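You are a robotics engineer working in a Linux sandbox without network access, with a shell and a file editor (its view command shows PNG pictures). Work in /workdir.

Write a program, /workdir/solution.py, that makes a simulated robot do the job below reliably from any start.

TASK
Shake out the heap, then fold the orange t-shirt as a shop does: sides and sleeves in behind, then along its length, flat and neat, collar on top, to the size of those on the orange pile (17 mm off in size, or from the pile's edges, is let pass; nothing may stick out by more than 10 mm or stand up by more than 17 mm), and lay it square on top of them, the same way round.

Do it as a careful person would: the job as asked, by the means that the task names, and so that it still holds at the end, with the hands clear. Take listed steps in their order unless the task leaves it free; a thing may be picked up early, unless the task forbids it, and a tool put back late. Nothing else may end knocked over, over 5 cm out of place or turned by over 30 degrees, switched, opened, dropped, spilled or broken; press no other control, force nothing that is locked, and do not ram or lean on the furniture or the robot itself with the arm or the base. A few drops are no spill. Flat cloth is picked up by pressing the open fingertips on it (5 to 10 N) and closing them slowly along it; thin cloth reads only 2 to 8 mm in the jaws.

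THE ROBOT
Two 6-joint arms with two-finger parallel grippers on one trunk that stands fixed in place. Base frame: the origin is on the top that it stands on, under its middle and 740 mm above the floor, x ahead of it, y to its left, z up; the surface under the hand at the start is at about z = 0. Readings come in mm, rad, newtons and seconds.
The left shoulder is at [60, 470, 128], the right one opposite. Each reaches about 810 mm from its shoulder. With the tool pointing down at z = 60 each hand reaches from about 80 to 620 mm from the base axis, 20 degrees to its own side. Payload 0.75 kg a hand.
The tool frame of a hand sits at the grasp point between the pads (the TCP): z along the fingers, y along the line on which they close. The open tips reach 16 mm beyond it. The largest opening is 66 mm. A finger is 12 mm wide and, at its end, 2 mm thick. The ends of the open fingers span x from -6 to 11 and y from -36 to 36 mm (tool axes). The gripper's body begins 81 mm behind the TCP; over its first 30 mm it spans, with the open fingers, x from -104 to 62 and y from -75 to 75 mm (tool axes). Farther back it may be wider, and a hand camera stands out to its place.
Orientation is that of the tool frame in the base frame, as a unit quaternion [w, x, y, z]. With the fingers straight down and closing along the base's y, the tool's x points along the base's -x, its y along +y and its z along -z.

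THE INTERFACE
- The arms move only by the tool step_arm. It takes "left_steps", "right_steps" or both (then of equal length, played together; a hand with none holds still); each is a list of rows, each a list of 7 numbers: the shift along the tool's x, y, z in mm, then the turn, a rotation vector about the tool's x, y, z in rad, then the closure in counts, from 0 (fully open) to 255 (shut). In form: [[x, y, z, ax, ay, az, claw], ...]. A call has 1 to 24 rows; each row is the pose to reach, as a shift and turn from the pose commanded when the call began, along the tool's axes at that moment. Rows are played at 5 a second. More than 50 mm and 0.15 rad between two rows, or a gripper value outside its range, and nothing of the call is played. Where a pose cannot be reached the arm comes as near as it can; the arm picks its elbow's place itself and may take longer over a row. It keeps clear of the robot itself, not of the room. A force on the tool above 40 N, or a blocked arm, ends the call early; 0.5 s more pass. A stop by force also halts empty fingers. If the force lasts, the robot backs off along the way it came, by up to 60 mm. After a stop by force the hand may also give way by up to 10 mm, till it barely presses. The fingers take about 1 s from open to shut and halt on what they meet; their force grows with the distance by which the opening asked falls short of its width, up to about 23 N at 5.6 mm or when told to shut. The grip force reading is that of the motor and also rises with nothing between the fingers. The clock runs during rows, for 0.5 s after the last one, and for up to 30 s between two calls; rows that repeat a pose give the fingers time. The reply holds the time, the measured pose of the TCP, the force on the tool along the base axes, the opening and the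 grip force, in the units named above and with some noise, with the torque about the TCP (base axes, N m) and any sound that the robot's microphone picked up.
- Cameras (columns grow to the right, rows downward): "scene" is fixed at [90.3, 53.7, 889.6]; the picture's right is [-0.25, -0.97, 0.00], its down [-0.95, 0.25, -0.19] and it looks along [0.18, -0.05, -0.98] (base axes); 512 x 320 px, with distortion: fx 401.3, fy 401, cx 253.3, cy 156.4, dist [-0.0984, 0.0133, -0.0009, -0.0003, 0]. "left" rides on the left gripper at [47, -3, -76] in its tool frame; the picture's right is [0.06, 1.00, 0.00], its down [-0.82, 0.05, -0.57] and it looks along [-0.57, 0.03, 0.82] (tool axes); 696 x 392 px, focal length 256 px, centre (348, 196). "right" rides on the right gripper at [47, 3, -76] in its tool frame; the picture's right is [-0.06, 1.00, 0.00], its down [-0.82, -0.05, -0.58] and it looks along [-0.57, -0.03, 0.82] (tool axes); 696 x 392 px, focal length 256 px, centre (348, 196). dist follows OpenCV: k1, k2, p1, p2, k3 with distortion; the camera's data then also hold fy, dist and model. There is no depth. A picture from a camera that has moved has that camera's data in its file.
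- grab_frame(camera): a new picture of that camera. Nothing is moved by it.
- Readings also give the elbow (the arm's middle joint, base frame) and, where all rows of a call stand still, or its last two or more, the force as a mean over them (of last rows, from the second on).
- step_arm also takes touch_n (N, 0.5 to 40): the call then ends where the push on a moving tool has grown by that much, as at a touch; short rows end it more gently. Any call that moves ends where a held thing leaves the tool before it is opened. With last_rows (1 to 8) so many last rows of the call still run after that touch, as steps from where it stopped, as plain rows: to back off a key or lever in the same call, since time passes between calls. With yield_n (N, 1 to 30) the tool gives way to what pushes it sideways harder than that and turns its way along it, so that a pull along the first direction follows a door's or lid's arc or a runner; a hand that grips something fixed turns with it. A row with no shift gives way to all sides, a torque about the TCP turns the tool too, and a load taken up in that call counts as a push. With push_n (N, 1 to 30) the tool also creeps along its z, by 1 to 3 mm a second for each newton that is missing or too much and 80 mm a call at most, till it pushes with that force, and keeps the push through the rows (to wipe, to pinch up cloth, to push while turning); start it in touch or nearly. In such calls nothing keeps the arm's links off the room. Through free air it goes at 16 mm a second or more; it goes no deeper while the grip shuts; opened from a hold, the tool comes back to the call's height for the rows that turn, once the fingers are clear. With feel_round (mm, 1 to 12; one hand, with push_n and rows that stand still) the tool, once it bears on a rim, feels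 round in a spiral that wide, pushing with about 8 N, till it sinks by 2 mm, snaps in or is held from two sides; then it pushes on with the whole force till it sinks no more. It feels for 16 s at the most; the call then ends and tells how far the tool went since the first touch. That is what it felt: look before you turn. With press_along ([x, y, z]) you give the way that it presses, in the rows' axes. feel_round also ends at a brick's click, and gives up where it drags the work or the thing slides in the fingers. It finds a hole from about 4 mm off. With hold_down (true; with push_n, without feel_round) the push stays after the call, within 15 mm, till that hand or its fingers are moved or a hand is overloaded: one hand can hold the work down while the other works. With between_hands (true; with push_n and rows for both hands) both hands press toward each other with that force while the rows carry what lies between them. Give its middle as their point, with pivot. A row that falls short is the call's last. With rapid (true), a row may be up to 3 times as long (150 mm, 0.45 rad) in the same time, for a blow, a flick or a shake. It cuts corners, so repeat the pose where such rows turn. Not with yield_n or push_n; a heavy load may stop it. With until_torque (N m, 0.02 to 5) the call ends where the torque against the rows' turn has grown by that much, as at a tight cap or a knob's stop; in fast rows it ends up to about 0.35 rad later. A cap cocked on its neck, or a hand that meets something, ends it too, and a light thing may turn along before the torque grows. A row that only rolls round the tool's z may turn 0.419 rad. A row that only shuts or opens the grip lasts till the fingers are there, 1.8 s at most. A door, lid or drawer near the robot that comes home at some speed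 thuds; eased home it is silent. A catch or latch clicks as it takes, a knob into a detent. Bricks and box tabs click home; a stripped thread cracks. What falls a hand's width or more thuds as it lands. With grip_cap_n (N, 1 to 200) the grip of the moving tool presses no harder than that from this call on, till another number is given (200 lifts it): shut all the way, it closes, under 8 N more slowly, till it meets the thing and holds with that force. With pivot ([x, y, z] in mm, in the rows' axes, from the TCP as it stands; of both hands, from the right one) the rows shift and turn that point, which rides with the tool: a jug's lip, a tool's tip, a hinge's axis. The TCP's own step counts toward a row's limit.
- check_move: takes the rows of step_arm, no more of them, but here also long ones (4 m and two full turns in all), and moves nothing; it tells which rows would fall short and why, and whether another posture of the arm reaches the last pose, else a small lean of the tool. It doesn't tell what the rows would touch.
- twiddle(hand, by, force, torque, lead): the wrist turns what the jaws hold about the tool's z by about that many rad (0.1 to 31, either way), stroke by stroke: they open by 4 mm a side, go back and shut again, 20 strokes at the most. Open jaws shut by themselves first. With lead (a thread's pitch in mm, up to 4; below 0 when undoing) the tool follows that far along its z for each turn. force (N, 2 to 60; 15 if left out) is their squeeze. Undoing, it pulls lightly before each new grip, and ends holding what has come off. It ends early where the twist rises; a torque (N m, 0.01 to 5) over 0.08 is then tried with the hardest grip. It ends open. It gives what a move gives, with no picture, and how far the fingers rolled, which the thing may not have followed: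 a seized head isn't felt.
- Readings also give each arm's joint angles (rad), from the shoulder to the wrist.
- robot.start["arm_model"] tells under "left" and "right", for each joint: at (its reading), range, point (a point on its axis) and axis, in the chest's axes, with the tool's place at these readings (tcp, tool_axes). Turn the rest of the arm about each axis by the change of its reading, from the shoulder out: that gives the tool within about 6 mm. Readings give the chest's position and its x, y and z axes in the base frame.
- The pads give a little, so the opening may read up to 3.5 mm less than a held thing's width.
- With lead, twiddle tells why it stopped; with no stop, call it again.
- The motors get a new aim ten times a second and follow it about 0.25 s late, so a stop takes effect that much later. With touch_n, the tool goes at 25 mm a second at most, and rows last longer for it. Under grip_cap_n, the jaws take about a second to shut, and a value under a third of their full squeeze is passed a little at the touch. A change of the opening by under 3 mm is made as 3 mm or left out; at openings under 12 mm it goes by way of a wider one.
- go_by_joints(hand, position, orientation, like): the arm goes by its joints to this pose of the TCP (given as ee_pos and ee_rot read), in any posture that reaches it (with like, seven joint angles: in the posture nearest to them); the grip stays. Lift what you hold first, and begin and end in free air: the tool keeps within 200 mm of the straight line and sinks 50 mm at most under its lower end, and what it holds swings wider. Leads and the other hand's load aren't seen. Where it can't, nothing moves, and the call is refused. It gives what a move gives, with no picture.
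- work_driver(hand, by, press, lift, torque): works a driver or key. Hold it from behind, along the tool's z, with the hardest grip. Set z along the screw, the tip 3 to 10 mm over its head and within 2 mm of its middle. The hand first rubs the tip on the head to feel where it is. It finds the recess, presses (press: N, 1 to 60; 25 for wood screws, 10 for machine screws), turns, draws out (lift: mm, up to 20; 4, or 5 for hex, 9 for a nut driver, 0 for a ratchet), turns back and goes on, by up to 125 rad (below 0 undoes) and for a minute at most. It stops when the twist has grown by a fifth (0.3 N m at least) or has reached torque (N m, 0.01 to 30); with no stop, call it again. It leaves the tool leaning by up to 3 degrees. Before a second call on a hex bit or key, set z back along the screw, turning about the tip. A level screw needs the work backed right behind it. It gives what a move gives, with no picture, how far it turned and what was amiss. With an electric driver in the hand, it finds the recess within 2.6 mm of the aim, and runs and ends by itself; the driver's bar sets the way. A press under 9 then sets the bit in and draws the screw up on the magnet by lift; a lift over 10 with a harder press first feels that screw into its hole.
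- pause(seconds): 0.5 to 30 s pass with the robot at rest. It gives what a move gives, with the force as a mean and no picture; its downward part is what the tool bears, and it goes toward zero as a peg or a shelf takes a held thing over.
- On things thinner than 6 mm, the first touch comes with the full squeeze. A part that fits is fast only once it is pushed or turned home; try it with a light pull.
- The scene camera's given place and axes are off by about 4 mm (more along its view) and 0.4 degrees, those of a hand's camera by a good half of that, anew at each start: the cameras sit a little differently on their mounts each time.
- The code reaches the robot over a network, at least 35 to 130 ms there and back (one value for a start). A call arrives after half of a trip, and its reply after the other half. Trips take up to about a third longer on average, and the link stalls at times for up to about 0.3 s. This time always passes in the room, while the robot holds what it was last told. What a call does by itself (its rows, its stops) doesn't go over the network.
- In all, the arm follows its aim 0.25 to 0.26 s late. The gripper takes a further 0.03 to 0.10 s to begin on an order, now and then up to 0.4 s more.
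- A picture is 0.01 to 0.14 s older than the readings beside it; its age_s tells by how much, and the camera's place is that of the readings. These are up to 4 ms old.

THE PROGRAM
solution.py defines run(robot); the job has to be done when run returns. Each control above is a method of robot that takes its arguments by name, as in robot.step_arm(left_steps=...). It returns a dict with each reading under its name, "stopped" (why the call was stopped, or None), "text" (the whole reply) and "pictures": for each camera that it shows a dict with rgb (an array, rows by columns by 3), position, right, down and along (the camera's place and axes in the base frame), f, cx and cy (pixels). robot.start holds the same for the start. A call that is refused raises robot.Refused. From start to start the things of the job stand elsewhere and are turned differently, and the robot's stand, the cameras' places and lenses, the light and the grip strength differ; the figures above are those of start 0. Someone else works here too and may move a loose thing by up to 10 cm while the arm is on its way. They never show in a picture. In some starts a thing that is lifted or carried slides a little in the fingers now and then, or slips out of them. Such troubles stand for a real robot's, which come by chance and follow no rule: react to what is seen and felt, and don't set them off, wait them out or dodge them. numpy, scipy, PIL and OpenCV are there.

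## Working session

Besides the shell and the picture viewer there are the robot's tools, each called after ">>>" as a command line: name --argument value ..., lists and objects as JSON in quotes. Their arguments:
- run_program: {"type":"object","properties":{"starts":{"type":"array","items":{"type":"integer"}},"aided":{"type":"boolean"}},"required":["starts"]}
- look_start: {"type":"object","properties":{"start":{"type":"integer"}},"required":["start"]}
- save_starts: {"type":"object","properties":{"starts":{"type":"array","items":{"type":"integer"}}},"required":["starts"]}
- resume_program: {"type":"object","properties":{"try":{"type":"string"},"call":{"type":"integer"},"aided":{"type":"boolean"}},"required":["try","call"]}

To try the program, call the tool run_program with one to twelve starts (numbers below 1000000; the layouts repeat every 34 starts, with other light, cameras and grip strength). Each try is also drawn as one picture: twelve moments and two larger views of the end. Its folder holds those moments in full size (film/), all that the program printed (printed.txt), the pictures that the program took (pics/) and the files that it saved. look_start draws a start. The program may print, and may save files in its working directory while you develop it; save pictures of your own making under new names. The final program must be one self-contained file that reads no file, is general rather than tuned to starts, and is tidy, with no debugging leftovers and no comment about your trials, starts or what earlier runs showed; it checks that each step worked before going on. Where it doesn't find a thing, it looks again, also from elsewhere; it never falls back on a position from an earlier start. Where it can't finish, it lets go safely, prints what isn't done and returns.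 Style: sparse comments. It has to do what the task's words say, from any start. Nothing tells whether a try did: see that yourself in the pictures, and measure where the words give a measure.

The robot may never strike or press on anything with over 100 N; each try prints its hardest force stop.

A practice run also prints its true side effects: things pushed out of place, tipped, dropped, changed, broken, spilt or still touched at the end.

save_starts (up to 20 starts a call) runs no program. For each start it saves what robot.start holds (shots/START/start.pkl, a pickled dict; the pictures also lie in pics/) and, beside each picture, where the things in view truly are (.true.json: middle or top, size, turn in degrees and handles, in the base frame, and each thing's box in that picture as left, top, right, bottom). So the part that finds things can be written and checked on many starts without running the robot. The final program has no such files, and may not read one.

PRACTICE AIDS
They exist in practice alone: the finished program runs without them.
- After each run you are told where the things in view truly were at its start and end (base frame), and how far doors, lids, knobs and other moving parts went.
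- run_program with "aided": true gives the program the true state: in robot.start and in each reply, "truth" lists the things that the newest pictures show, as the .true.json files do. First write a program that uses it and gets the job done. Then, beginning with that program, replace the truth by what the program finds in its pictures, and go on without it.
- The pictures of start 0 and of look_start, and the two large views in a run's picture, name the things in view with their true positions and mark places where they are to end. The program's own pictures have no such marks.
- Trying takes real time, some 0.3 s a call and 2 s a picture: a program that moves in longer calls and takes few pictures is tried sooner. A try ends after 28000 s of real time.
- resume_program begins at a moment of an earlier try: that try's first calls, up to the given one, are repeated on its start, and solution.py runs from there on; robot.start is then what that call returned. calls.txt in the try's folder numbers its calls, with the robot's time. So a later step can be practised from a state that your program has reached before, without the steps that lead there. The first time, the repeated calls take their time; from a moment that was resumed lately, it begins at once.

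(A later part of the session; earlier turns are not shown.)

```bash
cd /workdir; cat g/a_core.py g/b_see.py g/c_find.py
```

```text
"""Shakes out a t-shirt, folds it as a shop does and lays it on the pile. Lengths in mm, angles in rad."""
import contextlib
import itertools
import math
import re

import cv2
import numpy as np
from scipy.spatial.transform import Rotation

HANDS = ("left", "right")
SIDE = {"left": 1, "right": -1}
SHOULDER = {"left": np.array([60.0, 470.0, 128.0]), "right": np.array([60.0, -470.0, 128.0])}
MAST_TOP = np.array([-140.0, 0.0, 680.0])
X, Y = np.eye(2)
DOWN = np.diag([-1.0, 1.0, -1.0])
OPEN, SHUT = 0, 255
TIP = 16.0
EYE = np.array([47.0, 0.0, -92.0])
# The gripper and wrist as balls, in tool axes from the fingertips.
BALLS = np.array([(0, 57, -112), (0, -57, -112), (-80, 0, -120), (-80, 0, -152), (40, 0, -100), (0, 0, -120), (0, 0, -170), (0, 0, -216)], float)
RADII = np.array([24, 24, 29, 30, 24, 40, 40, 42], float)

# Landmarks of the flat shirt as (from the hem, from the centre line).
HEM, ARMPIT, CUFF_LOW, CUFF, SEAM, COLLAR, NAPE = np.array(
    [(0, 154), (250, 150), (238, 180), (305, 232), (385, 150), (430, 58), (414, 0)], float)
# Length and width of a folded shirt, of the pile's outline without the collar's points, and of the board under it.
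FOLDED, PILE, BOARD = np.array([(229, 189), (219, 187), (280, 230)], float)
PILE_TOP = 50.0
# The size folded to, and how far from the fold a folded shirt turns when it is towed by that.
LENGTH, WIDTH, AXLE = 233.0, 181.0, 155.0


class Failed(Exception):
    pass


def vec(*a):
    return np.array(a, float)


def xyz(p, z):
    return vec(p[0], p[1], z)


def norm(v):
    return np.linalg.norm(v, axis=-1)


def unit(v):
    return v / max(norm(v), 1e-9)


def wrap(a):
    return (a + math.pi) % (2 * math.pi) - math.pi


def heading(a):
    return np.stack([np.cos(a), np.sin(a)], -1)


def angle_of(v):
    return np.arctan2(v[..., 1], v[..., 0])


def left_of(u):
    return np.stack([-u[..., 1], u[..., 0]], -1)


def turned(v, angle):
    return math.cos(angle) * v + math.sin(angle) * left_of(v)


def counts(width):
    return SHUT * (1 - width / 66)


def spin(axes, *angles):
    angles = np.stack(np.broadcast_arrays(*angles), -1)
    return Rotation.from_euler(axes, angles.reshape(-1, len(axes))).as_matrix().reshape(*angles.shape[:-1], 3, 3)


def tool(yaw, pitch=0.0):
    """Tool axes facing `yaw`, jaws closing across it, the fingers swung forward by `pitch`."""
    return spin("ZY", yaw, -pitch) @ DOWN


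def edge_tool(yaw, facing, lean, pitch=0.0):
    """Jaws closing along `yaw`, the fingers leaning that way; facing +1 faces to the right of it."""
    return spin("ZY", yaw, -lean) @ tool(-facing * math.pi / 2, pitch)


def swung(R, toward, angle):
    """The tool axes R with the fingers swung toward a level direction."""
    return Rotation.from_rotvec(angle * vec(toward[1], -toward[0], 0)).as_matrix() @ R


def turn_between(a, b):
    return Rotation.from_matrix(a.T @ b).as_rotvec()


class Frame:
    """Table axes: v points along `yaw`, u to the left of it."""

    def __init__(self, origin, yaw):
        self.origin, self.yaw = np.asarray(origin, float), yaw
        self.v = heading(yaw)
        self.u = left_of(self.v)

    def at(self, s, t):
        return self.origin + np.multiply.outer(s, self.u) + np.multiply.outer(t, self.v)

    def of(self, p):
        return (p - self.origin) @ self.u, (p - self.origin) @ self.v

    def moved(self, s, t=0.0, turn=0.0):
        return Frame(self.origin + np.asarray(s)[..., None] * self.u + np.asarray(t)[..., None] * self.v, self.yaw + turn)

    def ways(self, ways):
        """Fingertips and tool axes given in this frame's axes, in the base's."""
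        tips, R, cost = ways
        Q = spin("ZY", self.yaw, 0)[..., None, :, :]
        return (Q @ tips[..., None])[..., 0] + (self.origin @ np.eye(2, 3))[..., None, :], Q @ R, cost


class Pose:
    """Where the fingertips are, the tool's axes and the closure."""

    def __init__(self, tip, R, grip=SHUT):
        self.tip, self.R, self.grip = np.array(tip, float), np.array(R, float), grip

    def but(self, by=(0, 0, 0), grip=None):
        return Pose(self.tip + by, self.R, self.grip if grip is None else grip)

    def toward(self, other, t):
        R = self.R @ Rotation.from_rotvec(t * turn_between(self.R, other.R)).as_matrix()
        return Pose(self.tip + t * (other.tip - self.tip), R, self.grip + t * (other.grip - self.grip))

    @property
    def tcp(self):
        return self.tip - TIP * self.R[:, 2]


class Arms:
    """Base-frame motion on top of step_arm. When mirrored, left and right swap in all that is read and sent."""

    def __init__(self, robot):
        self.robot, self.now = robot, robot.start
        self.flip, self.name = vec(1, 1, 1), {h: h for h in HANDS}
        self.cmd = {h: self.measured(h, OPEN if self.opening(h) > 30 else SHUT) for h in HANDS}

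    def mirror(self):
        m = vec(1, -1, 1)
        other = dict(zip(HANDS, HANDS[::-1]))
        self.flip, self.name = self.flip * m, {h: self.name[other[h]] for h in HANDS}
        self.cmd = {other[h]: Pose(P.tip * m, P.R * np.outer(m, m), P.grip) for h, P in self.cmd.items()}

    def read(self, h, what):
        return np.array(self.now[f"{self.name[h]}_{what}"], float)

    def measured(self, h, grip=SHUT):
        R = Rotation.from_quat(np.roll(self.read(h, "ee_rot"), -1)).as_matrix() * np.outer(self.flip, self.flip)
        return Pose(self.read(h, "ee_pos") * self.flip + TIP * R[:, 2], R, grip)

    def tip(self, h):
        return self.measured(h).tip

    def force(self, h):
        return self.read(h, "force") * self.flip

    def opening(self, h):
        return float(self.read(h, "opening"))

    def picture(self, camera):
        camera = self.name.get(camera, camera)
        cam = dict(self.robot.grab_frame(camera=camera)["pictures"][camera])
        return {**cam, **{k: np.array(cam[k], float) * self.flip for k in ("position", "right", "down", "along")}}

    def rows(self, legs, step, turn):
        """Cuts legs ({hand: Pose}, with an optional least row count "n") into rows."""
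        hands = [h for h in HANDS if any(h in leg for leg in legs)]
        at, rows = {h: self.cmd[h] for h in hands}, []
        for leg in legs:
            to = {h: leg.get(h, at[h]) for h in hands}
            n = max([leg.get("n", 1)] + [math.ceil(max(
                norm(to[h].tcp - at[h].tcp) / step, norm(turn_between(at[h].R, to[h].R)) / turn) - 1e-6) for h in hands])
            rows += [{h: at[h].toward(to[h], (k + 1) / n) for h in hands} for k in range(n)]
            at = to
        return rows

    def go(self, *legs, **options):
        """Plays the legs; False if the arms were stopped or fell short."""
        step, turn = (135, 0.4) if options.get("rapid") else (44, 0.135)
        rows = [{h: within_reach(h, P) for h, P in row.items()} for row in self.rows(legs, step, turn)]
        rows = self.rows(rows, step + 4, turn + 0.01)
        return all(self.play(rows[k:k + 24], **options) for k in range(0, len(rows), 24))

    def play(self, rows, **options):
        steps = {}
        for h in rows[0]:
            c = self.cmd[h]
            steps[self.name[h] + "_steps"] = [
                [*map(float, c.R.T @ (r[h].tcp - c.tcp) * self.flip),
                 *map(float, turn_between(c.R, r[h].R) * self.flip * self.flip[1]), int(round(r[h].grip))] for r in rows]
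        way = options.get("press_along", vec(0, 0, 1))
        if "press_along" in options:
            options["press_along"] = [float(v) for v in way * self.flip]
        self.now = self.robot.step_arm(**steps, **options)
        stopped, text = self.now["stopped"], self.now["text"]
        short = [int(k) for k in re.findall(r"out of reach[^\n]*?row (\d+)", text)]
        for h in rows[0]:
            last = rows[min(short) - 1 if short else -1][h]
            if stopped or self.name[h] + " hand out of reach" in text:
                last = self.measured(h, last.grip)
            elif "push_n" in options:
                down = last.R @ way
                last = last.but(by=down * (self.tip(h)[2] - 9 - last.tip[2]) / down[2])
            self.cmd[h] = last
        trace(self, rows, options)  # DEBUG
        return not (stopped or short)


def project(cam, P):
    P = P - cam["position"]
    z = np.maximum(P @ cam["along"], 1e-3)
    x, y = P @ cam["right"] / z, P @ cam["down"] / z
    if cam.get("dist") is not None:
        k1, k2, p1, p2, k3 = cam["dist"]
        r2 = np.minimum(x * x + y * y, 2.0)
        g = 1 + r2 * (k1 + r2 * (k2 + r2 * k3))
        x, y = x * g + 2 * p1 * x * y + p2 * (r2 + 2 * x * x), y * g + p1 * (r2 + 2 * y * y) + 2 * p2 * x * y
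    return np.stack([cam["f"] * x + cam["cx"], cam.get("fy", cam["f"]) * y + cam["cy"]], -1)


def patch(centre, radius, res=2.0, yaw=0.0):
    """A square grid of table points; its first index runs along `yaw`, its second to the left of that."""
    k = np.arange(-radius, radius + res / 2, res)
    return centre + k[:, None, None] * heading(yaw) + k[None, :, None] * left_of(heading(yaw))


def depth_in(P, centre, yaw, size):
    """How far points lie inside a rectangle; negative outside it."""
    d = heading(yaw)
    a, b = size[0] / 2 - abs((P - centre) @ d), size[1] / 2 - abs((P - centre) @ left_of(d))
    return np.where((a < 0) & (b < 0), -np.hypot(a, b), np.minimum(a, b))


def climb(score, start, steps, rounds=5):
    """Pattern search for the maximum of `score`."""
    x, best = np.array(start, float), score(np.array(start, float))
    for steps in np.multiply.outer(0.5 ** np.arange(rounds), np.diag(steps)):
        for _ in range(12):
            value, y = max(((score(x + s), x + s) for s in (*steps, *-steps)), key=lambda o: o[0])
            if value <= best:
                break
            best, x = value, y
    return x, best


class Picture:
    """A camera picture sorted into layers: +1 where orange (or blue), -1 where not, 0 where the robot hides it."""

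    def __init__(self, cam):
        self.cam = cam
        rgb = cv2.GaussianBlur(cam["rgb"].astype(np.float32), (0, 0), 0.7) + 3
        warm, bright = np.log(rgb[..., 0] / rgb[..., 2]), rgb.max(-1)
        light = np.percentile(bright, 85)
        plain = (bright > 0.45 * light) & (warm > -0.25) & (warm < 0.5)
        warm -= np.median(warm[plain]) if plain.sum() > 500 else 0.1
        orange, blue = np.clip((warm - 0.45) / 0.25, -1, 1), np.clip((-warm - 0.25) / 0.12, -1, 1)
        dark = (bright < 0.36 * light) & (orange < 0.5) & ((blue < 0.5) | (bright < 0.2 * light))
        dark = cv2.dilate(cv2.morphologyEx(dark.astype(np.uint8), cv2.MORPH_OPEN, np.ones((3, 3))), np.ones((5, 5)))
        seen = 1 - dark.astype(np.float32)
        self.layers = {"orange": orange * seen, "blue": blue * seen, "seen": seen, "light": np.log(rgb[..., 0])}

    def at(self, P, z, layer="orange"):
        uv = project(self.cam, np.concatenate([P, np.full(P.shape[:-1] + (1,), z)], -1)).clip(-9, 9999).astype(np.float32)
        uv = uv.reshape(-1, P.shape[-2] if P.ndim > 1 else 1, 2)
        return cv2.remap(self.layers[layer], uv, None, cv2.INTER_LINEAR).reshape(P.shape[:-1])

    def lifted(self, P, z, to):
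        """Where the sight lines to points at height z pass the height `to`."""
        eye = self.cam["position"]
        return eye[:2] + (P - eye[:2]) * (eye[2] - to) / (eye[2] - z)


class Map:
    """Pictures read as one map of cloth that reaches from z - half to z + half: +1 on it, -1 off it, 0 where none shows it."""

    def __init__(self, pictures, z, half=0.0, pile=None):
        self.pictures, self.z, self.half, self.pile = list(pictures), z, half, pile

    def at(self, P, layer="orange"):
        found, unseen = np.zeros(P.shape[:-1], np.float32), np.ones(P.shape[:-1], bool)
        for picture in self.pictures:
            value, seen = picture.at(P, self.z, layer), picture.at(P, self.z, "seen") > 0.99
            if self.half and layer == "orange":
                value = np.minimum(*(picture.at(P, self.z + k * self.half) for k in (-1, 1)))
            if self.pile and layer == "orange":
                size = (self.pile.origin, self.pile.yaw, PILE + 30)
                value[np.maximum(depth_in(P, *size), depth_in(picture.lifted(P, self.z, PILE_TOP), *size)) > 0] = -1
            found[unseen & seen] = value[unseen & seen]
            unseen &= ~seen
        return found

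    def add(self, picture, centre):
        """Adds a hand's picture, its camera turned so that it agrees with the others round `centre`."""
        P, cam = patch(centre, 200, 5.0), picture.cam
        known = self.at(P)

        def agreement(turn):
            Q = Rotation.from_rotvec(turn).as_matrix()
            picture.cam = {**cam, **{k: Q @ cam[k] for k in ("right", "down", "along")}}
            return (picture.at(P, self.z) * known - abs(picture.at(P, self.z) * known)).sum() - 3e3 * turn @ turn

        agreement(climb(agreement, (0, 0, 0), (0.04, 0.04, 0.04))[0])
        self.pictures.append(picture)

    def shows(self, P):
        return self.at(P, "seen") > 0.5

    def rim(self, inside, out, far=120):
        """Where the cloth ends on the way from `inside` along `out`; None if that is not seen."""
        s = self.at(inside + np.arange(0, far, 1.0)[:, None] * out)
        off = np.flatnonzero(np.convolve(s < -0.3, np.ones(6), "valid") == 6)
        on = np.flatnonzero(s[:off[0]] > 0.2) if len(off) else []
        if not len(on) or off[0] - on[-1] > 8:
            return None
        return inside + (on[-1] + off[0]) / 2 * out

    def edge(self, inside, out, half, far=120):
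        """A straight piece of outline as (point, outward normal), sought across +-half; None if not seen."""
        along = left_of(out)
        found = [self.rim(inside + s * along, out, far) for s in np.linspace(-half, half, 21)]
        found = np.array([p - inside for p in found if p is not None]).reshape(-1, 2)
        if len(found) < 8:
            return None
        s, d = found @ along, found @ out
        i, j = np.triu_indices(len(s), 3)
        slope = np.median((d[j] - d[i]) / (s[j] - s[i]))
        return inside + np.median(d - slope * s) * out, unit(out - slope * along)

    def outline(self, centre, radius, res=1.5):
        """The outline of the largest piece of cloth round `centre`; None if there is none."""
        mask = cv2.morphologyEx((self.at(patch(centre, radius, res)) > 0).astype(np.uint8), cv2.MORPH_OPEN, np.ones((3, 3)))
        largest = max(cv2.findContours(mask, cv2.RETR_EXTERNAL, cv2.CHAIN_APPROX_NONE)[0], key=cv2.contourArea, default=None)
        if largest is None or cv2.contourArea(largest) * res**2 < 2500:
            return None
        return largest[:, 0, ::-1] * res - radius + centre


def meet(a, b):
    return np.linalg.solve(np.array([a[1], b[1]]), [a[0] @ a[1], b[0] @ b[1]])


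def shift_between(wide, close, centre, guess, reach=28, radius=70):
    """How far from its place in `wide` the outline round `centre` lies in `close`."""
    near = patch(centre, radius)
    known = (wide.at(near) * np.exp(-norm(near - centre) ** 2 / (2 * 36.0**2))).astype(np.float32)
    shifts, best = patch(vec(0, 0), reach), (-np.inf, guess)
    for yaw in (0, -0.05, 0.05, -0.1, 0.1):
        seen = close.at(patch(centre + guess, radius + reach, yaw=yaw))
        fit = cv2.matchTemplate(seen, known, cv2.TM_CCORR) - cv2.matchTemplate(abs(seen), abs(known), cv2.TM_CCORR)
        fit = fit / (abs(known).sum() + 1) - 5e-5 * norm(shifts) ** 2 - 0.6 * yaw**2
        k = np.unravel_index(fit.argmax(), fit.shape)
        if fit[k] > best[0]:
            best = fit[k], guess + turned(shifts[k], yaw)
    return best[1]


def follow(before, after, F, guess):
    """Where the end of cloth at the origin of F has gone from one map to the next."""
    s, t = np.meshgrid(np.arange(-150, 40, 3.0), np.arange(-130, 131, 3.0))
    known = before.at(F.at(s, t))

    def score(x):
        both = known * after.at(guess.moved(x[0], x[1], x[2] / 100).at(s, t))
        return (both - abs(both)).sum() - 0.02 * (x * x) @ (1, 1, 30)

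    x = climb(score, (0, 0, 0), (12, 12, 6))[0]
    return guess.moved(x[0], x[1], x[2] / 100)


def find_limit(picture):
    """How far ahead the table reaches and whether a wall stands there; None if that is not seen."""
    xs = np.arange(400, 800, 2.0)
    P = np.stack(np.meshgrid(xs, np.arange(-420, 420, 6.0), indexing="ij"), -1)
    bare = (picture.at(P, 0) < -0.99) & (picture.at(P, 0, "blue") < -0.5)
    slope = np.diff(picture.at(P, 0, "light"), axis=0)
    light = np.cumsum([np.median(s[m]) if m.sum() > 5 else 0 for s, m in zip(slope, bare[1:] & bare[:-1])])
    fallen = np.flatnonzero(light[:-18] - light[18:] > 0.15)
    if not len(fallen):
        return None
    k = fallen[0] + 18
    low = k + np.argmin(light[k:k + 12])
    if light[k - 6] - light[k] > 0.12 and light[low:low + 12].max() - light[low] < 0.06:
        return xs[k], False
    return xs[low], True


def spot_pile(pictures):
    """A rough place for the pile, by the blue board under it; None if no board is in view."""
    P, T = patch(vec(200, 0), 700, 6.0), patch(vec(0, 0), 198, 6.0)
    view = Map(pictures, 15)
    orange, blue = view.at(P), view.at(P, "blue")
    bare = ((orange < 0) & (blue < 0)).astype(np.float32)
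    if (blue > 0.5).sum() < 25:
        return None
    best = (0, None)
    for yaw in np.arange(0, math.pi, 0.13):
        board, shirts = (np.clip(depth_in(T, 0, yaw, size) / 6 + 0.5, 0, 1).astype(np.float32) for size in (BOARD, PILE))
        rim, middle, wrong = (cv2.matchTemplate(a, b, cv2.TM_CCORR) for a, b in (
            (blue.clip(0), 2 * board - 3 * shirts), (orange.clip(0), shirts), (bare, board)))
        fit = np.minimum(rim + 0.3 * middle, 4 * np.minimum(rim, middle)) - wrong
        k = np.unravel_index(fit.argmax(), fit.shape)
        if fit[k] > best[0]:
            best = fit[k], Frame(P[k[0] + 33, k[1] + 33], yaw)
    return best[1]


def fit_pile(picture, guess, near=None, trust=1.0):
    """The pile's frame that best explains its silhouette, all round or close to one point, and the share of it seen."""
    P = patch(guess.origin, 200, 2.5) if near is None else patch(near, 110, 2.0)
    P = P[abs(depth_in(picture.lifted(P, 30, 30), guess.origin, guess.yaw, PILE)) < 60]
    weight = 1.0 if near is None else np.exp(-norm(P - near) ** 2 / (2 * 55.0**2))
    seen, levels = picture.at(P[None], 30)[0] * weight, [picture.lifted(P, 30, z) for z in (19, 41)]
    pivot = guess.origin if near is None else near

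    def frame(x):
        return Frame(pivot + x[:2] + turned(guess.origin - pivot, x[2] / 100), guess.yaw + x[2] / 100)

    def score(x):
        F = frame(x)
        depth = np.maximum(*(depth_in(Q, F.origin, F.yaw, PILE) for Q in levels))
        return seen @ np.clip(depth / 4, -1, 1) - 0.02 * trust * (x * x) @ (1, 1, 3)

    F = frame(climb(score, (0, 0, 0), (8, 8, 6))[0])
    rim = abs(depth_in(P, F.origin, F.yaw, PILE)) < 12
    return F, float((picture.at(P[None], 30, "seen")[0][rim] > 0.5).mean()) if rim.any() else 0.0


def toward_collar(picture, pile):
    """The pile's frame with v toward the collar, which is the end that shows dark lines."""
    lines = []
    for F in (pile, Frame(pile.origin, wrap(pile.yaw + math.pi))):
        P = patch(F.at(0, 60), 36, 1.5, F.yaw)
        light = picture.at(P, PILE_TOP, "light")
        light = cv2.GaussianBlur(light, (0, 0), 1.5) - cv2.GaussianBlur(light, (0, 0), 5)
        cloth = cv2.erode(picture.at(P, PILE_TOP), np.ones((17, 17))) > 0.5
        lines.append((light[cloth].std() if cloth.mean() > 0.2 else 0.015, F))
    log("collar lines", [round(float(v), 4) for v, _ in lines])  # DEBUG
    return max(lines, key=lambda o: o[0])[1]


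def farthest_ends(outline):
    hull = cv2.convexHull(outline.astype(np.float32))[:, 0].astype(float)
    i, j = np.unravel_index(norm(hull[:, None] - hull).argmax(), (len(hull),) * 2)
    return hull[i], hull[j]


def corner(view, tip, radius=32):
    """The middle of the cloth round a corner of its outline."""
    P = patch(tip, radius)
    P = P[(view.at(P) > 0) & (norm(P - tip) < radius)]
    return P.mean(0) if len(P) else tip


def fit_shirt(view, guess):
    """The frame (origin in the middle of the hem) that fits the shirt's far half, and how well, up to 1."""
    line = np.array([(0, 0), HEM, ARMPIT, CUFF_LOW, CUFF, SEAM, COLLAR])
    marks, signs = [], []
    for a, b, weight in zip(line, line[1:], (0.7, 1, 0.3, 0.3, 0.5, 1)):
        along = a + np.arange(0, 1, 6 / norm(b - a))[:, None] * (b - a)
        for off in (-26, -14, -5, 5, 14, 26):
            marks.append(along + off * left_of(unit(b - a)))
            signs.append(np.full(len(along), -weight * np.sign(off)))
    marks, signs = np.concatenate(marks), np.concatenate(signs)
    middle = guess.at(200, 120)

    def frame(x):
        return Frame(middle + x[:2] + turned(guess.origin - middle, x[2] / 200), guess.yaw + x[2] / 200)

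    def score(x):
        return view.at(frame(x).at(*marks.T)) @ signs / abs(signs).sum()

    starts = sorted(itertools.product(range(-100, 101, 25), range(-100, 101, 25), range(-120, 121, 30)), key=lambda x: -score(vec(*x)))
    x, fit = max((climb(score, x, (10, 10, 10), 4) for x in starts[:4]), key=lambda o: o[1])
    return frame(x), fit


def collar_shows(view, cuff, across):
    """Whether the collar stands out beyond the line from this cuff to the other one, which lies the way `across`."""
    outline = view.outline(cuff + 230 * across, 380)
    if outline is None:
        return False
    u = left_of(across) * np.sign(across[0])
    other = outline[np.argmax((outline - cuff) @ (across + 0.25 * u))]
    u = left_of(unit(other - cuff)) * np.sign(across[0])
    probes = cuff + np.linspace(0.25, 0.75, 26)[:, None] * (other - cuff) + 62 * u
    log("collar shows", np.round(other), view.at(probes).round().astype(int).tolist())  # DEBUG
    return (view.at(probes) > -0.3).sum() > 4


def collar_point(outline, F, t):
    """The point of the collar that stands out most, looked for about `t` from the frame's axis."""
    s, across = F.of(outline)
    return outline[np.argmax(np.where(abs(across - t) < 32, s + 0.05 * across, -1e9))]


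def neckline(view, point, F):
    """How clearly the deep neckline of the shirt's front runs from the collar's far point."""
    best = 0.0
    for skew, depth in itertools.product((-0.15, 0, 0.15), (56, 64, 72)):
        G = Frame(point, F.yaw + skew)
        r, a = np.meshgrid(np.linspace(0.65, 1.4, 26), np.linspace(0.4, 1.15, 16))
        P = G.at(-depth * r * np.sin(a), 56 * (r * np.cos(a) - 1))
        light = cv2.blur(view.at(P, "light"), (3, 3))
        for k in range(9, 16):
            dip = np.minimum(light[:, k - 7:k - 3].max(1), light[:, k + 4:k + 8].max(1)) - light[:, k]
            best = max(best, np.percentile(dip, 25))
    return best
```

```bash
cd /workdir; cat g/d_plan.py g/e_hands.py
```

```text
def wrist_and_elbow(h, tip, R):
    """Where wrist and elbow are for a pose, and its margin to the arm's limits, roughly in mm."""
    w = tip - 216 * R[..., 2] - SHOULDER[h]
    d, r = norm(w), norm(w[..., :2])
    c = d.clip(50, 605)
    up = np.arctan2(w[..., 2], r) + np.arccos((306**2 + c * c - 300**2) / (2 * 306 * c))
    out, z = w * (1, 1, 0) / (r[..., None] + 1e-9), vec(0, 0, 1)
    elbow = 306 * (np.cos(up)[..., None] * out + np.sin(up)[..., None] * z)
    fore = (w * (c / d)[..., None] - elbow) / 300
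    side = np.cross(z, out)
    along, across, over = ((a[..., None] * R).sum(-2) for a in (fore, side, np.cross(fore, side)))
    q2, q4 = math.pi / 2 - up - 0.196, np.arctan2(across[..., 2], -over[..., 2])
    q5, q6 = np.arccos(along[..., 2].clip(-1, 1)), np.arctan2(-along[..., 1], -along[..., 0])
    slack = np.min([602 - d, d - 196, r - 45, 300 * (1.21 - q2), 200 * (2.16 - q5), 200 * (q5 - 0.25),
                    200 * (2.6 - abs(q4)), 200 * (2.9 - abs(q6)), elbow[..., 0] + 125, 125 - SIDE[h] * elbow[..., 1]], 0)
    return w + SHOULDER[h], elbow + SHOULDER[h], slack


def body(tip, R):
    return tip[..., None, :] + BALLS @ np.swapaxes(R, -1, -2)


def gap(a, b):
    """The room between two grippers, each given as (tips, axes)."""
    return (norm(body(*a)[..., None, :] - body(*b)[..., None, :, :]) - RADII[:, None] - RADII).min((-1, -2))


def short_of(margin, wanted=20):
    return (wanted - margin).clip(0) + 3 * (-margin).clip(0)


def leanings(tip, R, step=0.4, most=1.2, dislike=25):
    """Ways to be at a place, as (tips, axes, costs): R itself and R leant to any side."""
    w = patch(vec(0, 0), most, step).reshape(-1, 2)
    w = np.pad(w[norm(w) < most + 0.05], ((0, 0), (0, 1)))
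    return np.broadcast_to(tip, w.shape), Rotation.from_rotvec(w).as_matrix() @ R, dislike * norm(w)


def within_reach(h, P):
    if wrist_and_elbow(h, P.tip, P.R)[2] > 3:
        return P
    tips, R, cost = leanings(P.tip, P.R, 0.05)
    return Pose(P.tip, R[np.argmin(cost + 5 * short_of(wrist_and_elbow(h, tips, R)[2], 4))], P.grip)


class Site:
    """A place to grip, by a point of the cloth's edge and the way inward from it.

    With `facing` (+1 or -1) the outer finger goes under the edge; without, both fingers pinch `depth` inside it."""

    def __init__(self, edge, inward, facing=0, pitch=0.0, depth=15, width=44, lean=0.15, z=0.0, skew=0.24, scoop=0.0):
        self.edge, self.inward, self.facing, self.z = np.array(edge, float), inward, facing, z
        self.pitch, self.depth, self.width, self.lean, self.skew, self.scoop = pitch, depth, width, lean, skew, scoop

    def ways(self, skews=5, pitches=17):
        skew, pitch = (a.ravel() for a in np.meshgrid(np.linspace(-self.skew, self.skew, skews), np.linspace(-0.8, 0.8, pitches)))
        yaw, cost = angle_of(self.inward) + skew, 7 * abs(skew) / self.skew + 12 * abs(pitch - self.pitch)
        if not self.facing:
            return np.tile(xyz(self.edge + self.depth * self.inward, self.z), (len(yaw), 1)), tool(yaw, pitch), cost
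        R = edge_tool(yaw, self.facing, self.lean, pitch)
        return xyz(self.edge - 9 * self.inward, self.z) + self.facing * self.width / 2 * R[..., 1], R, cost


class Room:
    """What the hands and the shirt have to keep clear of."""

    def __init__(self):
        self.limit, self.wall, self.pile, self.top = 480.0, True, None, PILE_TOP

    def free(self, P, foot=100):
        """How far table points lie from the table's ends and from the robot's feet."""
        back = np.maximum(P[..., 0] + 40, 25 - self.off_board(P))
        return np.min([self.limit - P[..., 0], back, norm(P) - 48, *(norm(P - s[:2]) - foot for s in SHOULDER.values())], 0)

    def off_board(self, P):
        return -depth_in(P, self.pile.origin, self.pile.yaw, BOARD)

    def surface(self, P):
        """The height at which cloth lies that hangs down from the pile."""
        return PILE_TOP * np.clip(1 + depth_in(P, self.pile.origin, self.pile.yaw, FOLDED + 30) / 80, 0, 1)

    def margin(self, h, tip, R):
        wrist, elbow, slack = wrist_and_elbow(h, tip, R)
        arm = wrist[..., None, :] + (elbow - wrist)[..., None, :] * vec(0.2, 0.33, 0.6)[:, None]
        C = np.concatenate([body(tip, R), arm], -2)
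        flat, z = C[..., :2], C[..., 2]
        up = unit(MAST_TOP)
        far = [z + 12, norm(C - (C @ up)[..., None] * up) - 22, np.hypot((norm(flat) - 45).clip(0), (z - 50).clip(0)),
               *(np.hypot((norm(flat - s[:2]) - 68).clip(0), (z - 190).clip(0)) for s in SHOULDER.values())]
        if self.wall:
            far.append(self.limit - 5 - C[..., 0])
        if self.pile:
            beside = -depth_in(flat, self.pile.origin, self.pile.yaw, FOLDED)
            far.append(np.hypot(beside.clip(0), (z - self.top).clip(0)) + 6)
        foot = np.maximum(np.minimum(norm(tip[..., :2] - SHOULDER[h][:2]) - 112, norm(tip[..., :2]) - 55), tip[..., 2] - 90)
        before_mast = np.maximum(wrist[..., 0] + 20, SIDE[h] * tip[..., 1])
        return np.min([slack, foot, before_mast, (np.min(far, 0) - np.append(RADII, (70, 70, 36))).min(-1)], 0)

    def strain(self, ways, F=None, via=((0, 0, 40),)):
        """How badly each choice among the hands' ways suits, come to by `via`; F holds the frames they are given in."""
        costs = []
        for h, way in ways.items():
            tips, R, cost = F.ways(way) if F else way
            costs.append(cost + short_of(np.min([self.margin(h, tips + by, R) for by in ((0, 0, 0), *via)], 0)))
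        if len(ways) == 1:
            return costs[0][..., None]
        a, b = ways.values()
        return costs[0][..., :, None] + costs[1][..., None, :] + short_of(gap((a[0][:, None], a[1][:, None]), b[:2]), 14)

    def best(self, ways, **options):
        strain = self.strain(ways, **options)
        picks = np.unravel_index(strain.argmin(), strain.shape)
        log("    strain", round(strain.min()))  # DEBUG
        return {h: Pose(w[0][k], w[1][k]) for (h, w), k in zip(ways.items(), picks)}

    def aim(self, h, tip, R, grip=SHUT):
        """The pose with the fingertips at `tip`, leaning from R no more than reach and room demand."""
        tips, R, cost = leanings(tip, R, 0.1)
        return Pose(tip, R[np.argmin(cost + short_of(self.margin(h, tips, R)))], grip)

    def clear(self, h, P):
        """The pose, shifted and leant as little as keeps the arm clear."""
        by = np.array(list(itertools.product(range(-120, 121, 40), range(-120, 121, 40), (0, 60))))
        tips, R, cost = leanings(P.tip, P.R, 0.2, 0.8)
        cost = cost + 0.2 * norm(by)[:, None] + short_of(self.margin(h, tips + by[:, None], np.broadcast_to(R, (len(by), *R.shape))))
        i, j = np.unravel_index(cost.argmin(), cost.shape)
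        return Pose(P.tip + by[i], R[j], P.grip)

    def apart(self, leg):
        """The leg, with the two grippers leant away from each other if they would meet."""
        if not all(h in leg for h in HANDS) or gap(*((leg[h].tip, leg[h].R) for h in HANDS)) > 5:
            return leg
        poses = self.best({h: leanings(leg[h].tip, leg[h].R, 0.15, 0.6) for h in HANDS}, via=())
        return {**leg, **{h: P.but(grip=leg[h].grip) for h, P in poses.items()}}

    def place(self, cost, centre, yaw):
        """The frame round the preferred one that has the least cost."""
        best = vec(0, 0, 0)
        for span, n in (((200, 200, 0.6), (9, 9, 7)), ((36, 36, 0.14), (5, 5, 5))):
            x = best + np.stack(np.meshgrid(*map(np.linspace, np.negative(span), span, n)), -1).reshape(-1, 3)
            total = cost(Frame(centre + x[:, :2], yaw + x[:, 2])) + 0.08 * norm(x[:, :2]) + 30 * abs(x[:, 2])
            best = x[total.argmin()]
        log("    place", np.round(centre + best[:2]), round(yaw + best[2], 2), "cost", round(total.min()))  # DEBUG
        return Frame(centre + best[:2], yaw + best[2])


def seen(found, what):
    if found is None:
        raise Failed(f"{what} is not to be seen")
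    return found


class Hands(Arms):
    """Takes hold of cloth, carries it and lets it go."""

    def __init__(self, robot):
        super().__init__(robot)
        self.room, self.holding, self.laid = Room(), set(), False
        self.aim = self.room.aim
        # Where each hand's readings put a point, less where the scene camera puts it.
        self.offset = {h: vec(0, 0) for h in HANDS}

    def move(self, *legs, **options):
        """Plays the legs; where an arm falls short, it goes on with those that follow."""
        legs = [self.room.apart(leg) for leg in legs]

        def distance(leg):
            return max(norm(self.tip(h) - leg[h].tip) for h in HANDS if h in leg)

        for attempt in range(3):
            arrived = self.go(*legs, **options)
            if any(self.opening(h) < 1.2 for h in self.holding):
                raise Failed("the shirt slipped out of a hand")
            if arrived or distance(legs[-1]) < 15:
                return
            if attempt and self.now["stopped"]:
                break
            legs = legs[np.argmin([distance(leg) for leg in legs]) + 1:] or legs[-1:]
        if distance(legs[-1]) > 30:
            raise Failed("an arm did not get where it should")

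    def travel(self, poses, *then):
        """Goes through free air, each hand swinging round its shoulder and rolling the way that its wrist can."""
        n = 2 + int(max(norm(P.tip - self.cmd[h].tip) for h, P in poses.items()) / 90)
        legs = [{} for _ in range(n - 1)]
        for h, P in poses.items():
            ends = []
            for Q in (self.cmd[h], P):
                out = (Q.tip - SHOULDER[h])[:2]
                yaw = angle_of(out) + wrap(math.atan2(-Q.R[1, 0] - Q.R[0, 1], Q.R[1, 1] - Q.R[0, 0]) - angle_of(out))
                ends.append((vec(angle_of(out), norm(out), yaw), Pose(Q.tip, spin("ZY", -yaw, 0) @ Q.R, Q.grip)))
            (a, A), (b, B) = ends
            for k, leg in enumerate(legs, 1):
                (bearing, radius, yaw), M = a + (b - a) * k / n, A.toward(B, k / n)
                z = max(M.tip[2], min(190, 100 + 50 * min(k, n - k))) if n > 4 else M.tip[2]
                leg[h] = self.room.clear(h, Pose(xyz(SHOULDER[h][:2] + radius * heading(bearing), z), spin("ZY", yaw, 0) @ M.R, P.grip))
        self.move(*legs, poses, *then)

    def park(self, hands=HANDS):
        poses = {h: Pose((300, 530 * SIDE[h], 250), tool(-0.9 * SIDE[h]), OPEN) for h in hands}
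        poses = {h: P for h, P in poses.items() if norm(self.cmd[h].tip - P.tip) > 5}
        if poses:
            self.travel(poses)

    def settle(self, tips):
        """Brings the fingertips as they are read to these places."""
        poses = {h: self.aim(h, self.cmd[h].tip + np.clip(p - self.tip(h), -30, 30), self.cmd[h].R) for h, p in tips.items()}
        self.go({**self.room.apart(poses), "n": 2})

    def hover(self, poses, height=24):
        legs = [{h: P.but(by=(0, 0, z)) for h, P in poses.items()} for z in (height + 20, height)]
        if any(norm(self.cmd[h].tip - P.tip) > 90 for h, P in poses.items()):
            self.travel({h: self.aim(h, P.tip + (0, 0, 110), P.R, P.grip) for h, P in poses.items()}, *legs)
        else:
            self.move(*legs)
        # A press leaves the arm's aim at an unknown height, so take it anew from the readings.
        for h in poses:
            self.cmd[h] = self.cmd[h].but(by=(0, 0, self.tip(h)[2] - 3 - self.cmd[h].tip[2]))

    def locate(self, h, view, site, first):
        """Where the hand's own camera puts the site's edge point."""
        close = Map([Picture(self.picture(h))], view.z, view.half)
        if first:
            self.offset[h] = shift_between(view, close, site.edge, self.offset[h] / 2)
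        edge, n = site.edge + self.offset[h], site.inward
        rim = close.edge(edge + 22 * n, -n, 8, 60)
        log("    align", h, np.round(self.offset[h]), "rim", rim and round((rim[0] - edge) @ n, 1))  # DEBUG
        return rim[0] if rim and abs((rim[0] - edge) @ n) < (6 if first else 30) else edge

    def press_and_shut(self, poses, force, scoops):
        """Presses the open fingertips down at these poses and shuts them slowly along what they rest on."""
        options, above = {"push_n": force}, {}
        for h, P in poses.items():
            up = P.R[:, 2] / P.R[2, 2]
            if len(poses) == 1:
                up, options["press_along"] = vec(0, 0, 1), -self.cmd[h].R[2]
            above[h] = P.but(by=13 * up + xyz(np.clip(self.cmd[h].tip - self.tip(h), -6, 6), 0))
        legs = [{**above, "n": 2}, {**above, "n": 6}]
        for k in range(1, 10):
            t = min(k / 7, 1)
            legs.append({h: P.but(by=t * xyz(scoops[h], -33 * (1 - P.grip / SHUT) * abs(P.R[2, 1])) + 0.8 * (-1) ** k * P.R[:, 0],
                                  grip=P.grip + t * (SHUT - P.grip)) for h, P in above.items()})
        if not self.go(*legs, **options):
            self.go({**{h: self.cmd[h].but(grip=SHUT, by=(0, 0, -6)) for h in poses}, "n": 2})

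    def grab(self, view, sites, lift=30):
        """Grips at the sites and lifts. Gives, by hand, the edge point beside the tips and how far inside it they shut."""
        todo, grips = dict(sites), {}
        for attempt in range(3):
            poses = {h: P.but(grip=counts(todo[h].width)) for h, P in self.room.best({h: s.ways() for h, s in todo.items()}).items()}
            self.hover({h: P.but(by=xyz(self.offset[h], 0)) for h, P in poses.items()})
            edges = {h: self.locate(h, view, s, attempt == 0) if view else s.edge + self.offset[h] for h, s in todo.items()}
            self.press_and_shut({h: P.but(by=xyz(edges[h] - todo[h].edge, 0)) for h, P in poses.items()}, 5 + attempt,
                                {h: s.scoop * s.inward for h, s in todo.items()})
            for h, s in todo.items():
                depth = (self.tip(h)[:2] - edges[h]) @ s.inward
                grips[h] = self.tip(h)[:2] - depth * s.inward, depth
            self.go({h: within_reach(h, Pose(xyz(self.cmd[h].tip, s.z + lift), self.cmd[h].R)) for h, s in todo.items()})
            for h in todo:  # DEBUG
                self.picture(h)  # DEBUG
                log("GRIP", h, "op", self.opening(h), "in", round(grips[h][1]), "side", round((grips[h][0] - edges[h]) @ left_of(todo[h].inward)))  # DEBUG
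            self.holding |= {h for h in todo if self.opening(h) >= 1.2}
            todo = {h: s for h, s in todo.items() if h not in self.holding}
            if not todo:
                return grips
            for s in todo.values():
                s.width, s.depth, s.lean = min(s.width + 6, 64), s.depth + 4, (0.3, 0.0, 0.0)[attempt]
        raise Failed("the fingers did not get the cloth")

    def release(self, outward, width=32, back=32):
        """Opens the jaws, the lower finger staying where it is, and draws them out level."""
        self.holding -= set(outward)
        opened = {h: self.cmd[h].but(grip=counts(width), by=xyz(3 * d, 0) + 0.4 * width * self.cmd[h].R[2, 1] * self.cmd[h].R[:, 1])
                  for h, d in outward.items()}
        clear = {}
        for h, P in opened.items():
            tip = P.tip + xyz(back * outward[h], 10)
            if self.room.off_board(tip[:2]) < 22:
                tip[2] = max(tip[2], np.interp(self.room.off_board(tip[:2]), (0, 22), (72, 35)))
            clear[h] = self.aim(h, tip, P.R, P.grip)
        self.go({**opened, "n": 2}, self.room.apart({**clear, "n": 3}))
        self.rise(outward)

    def rise(self, hands):
        up = {}
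        for h in hands:
            P = self.cmd[h]
            out = (P.tip - SHOULDER[h])[:2]
            up[h] = self.aim(h, P.tip + xyz(unit(out) * np.interp(norm(out), (120, 170, 700, 770), (50, 0, 0, -60)), 90), P.R, P.grip)
        self.go(self.room.apart(up))

    def shake(self, *shifts):
        top = {h: self.cmd[h] for h in HANDS}
        self.move(*[{h: P.but(by=by) for h, P in top.items()} for by in (*shifts, (0, 0, 0), (0, 0, 0))], rapid=True)

    def stretch(self, limit):
        """Draws the hands apart until the cloth between them pulls; gives their distance as commanded."""
        for step in range(6):
            span = (self.tip("left") - self.tip("right")) * (1, 1, 0)
            pull = (self.force("right") - self.force("left")) @ unit(span) / 2
            log("    stretch", round(norm(span)), round(pull, 1))  # DEBUG
            if (pull > 4.5 and step) or norm(span) > limit:
                break
            self.move({h: self.cmd[h].but(by=SIDE[h] * (10 if norm(span) < limit - 50 else 5) * unit(span)) for h in HANDS})
        return norm((self.cmd["left"].tip - self.cmd["right"].tip)[:2])
```

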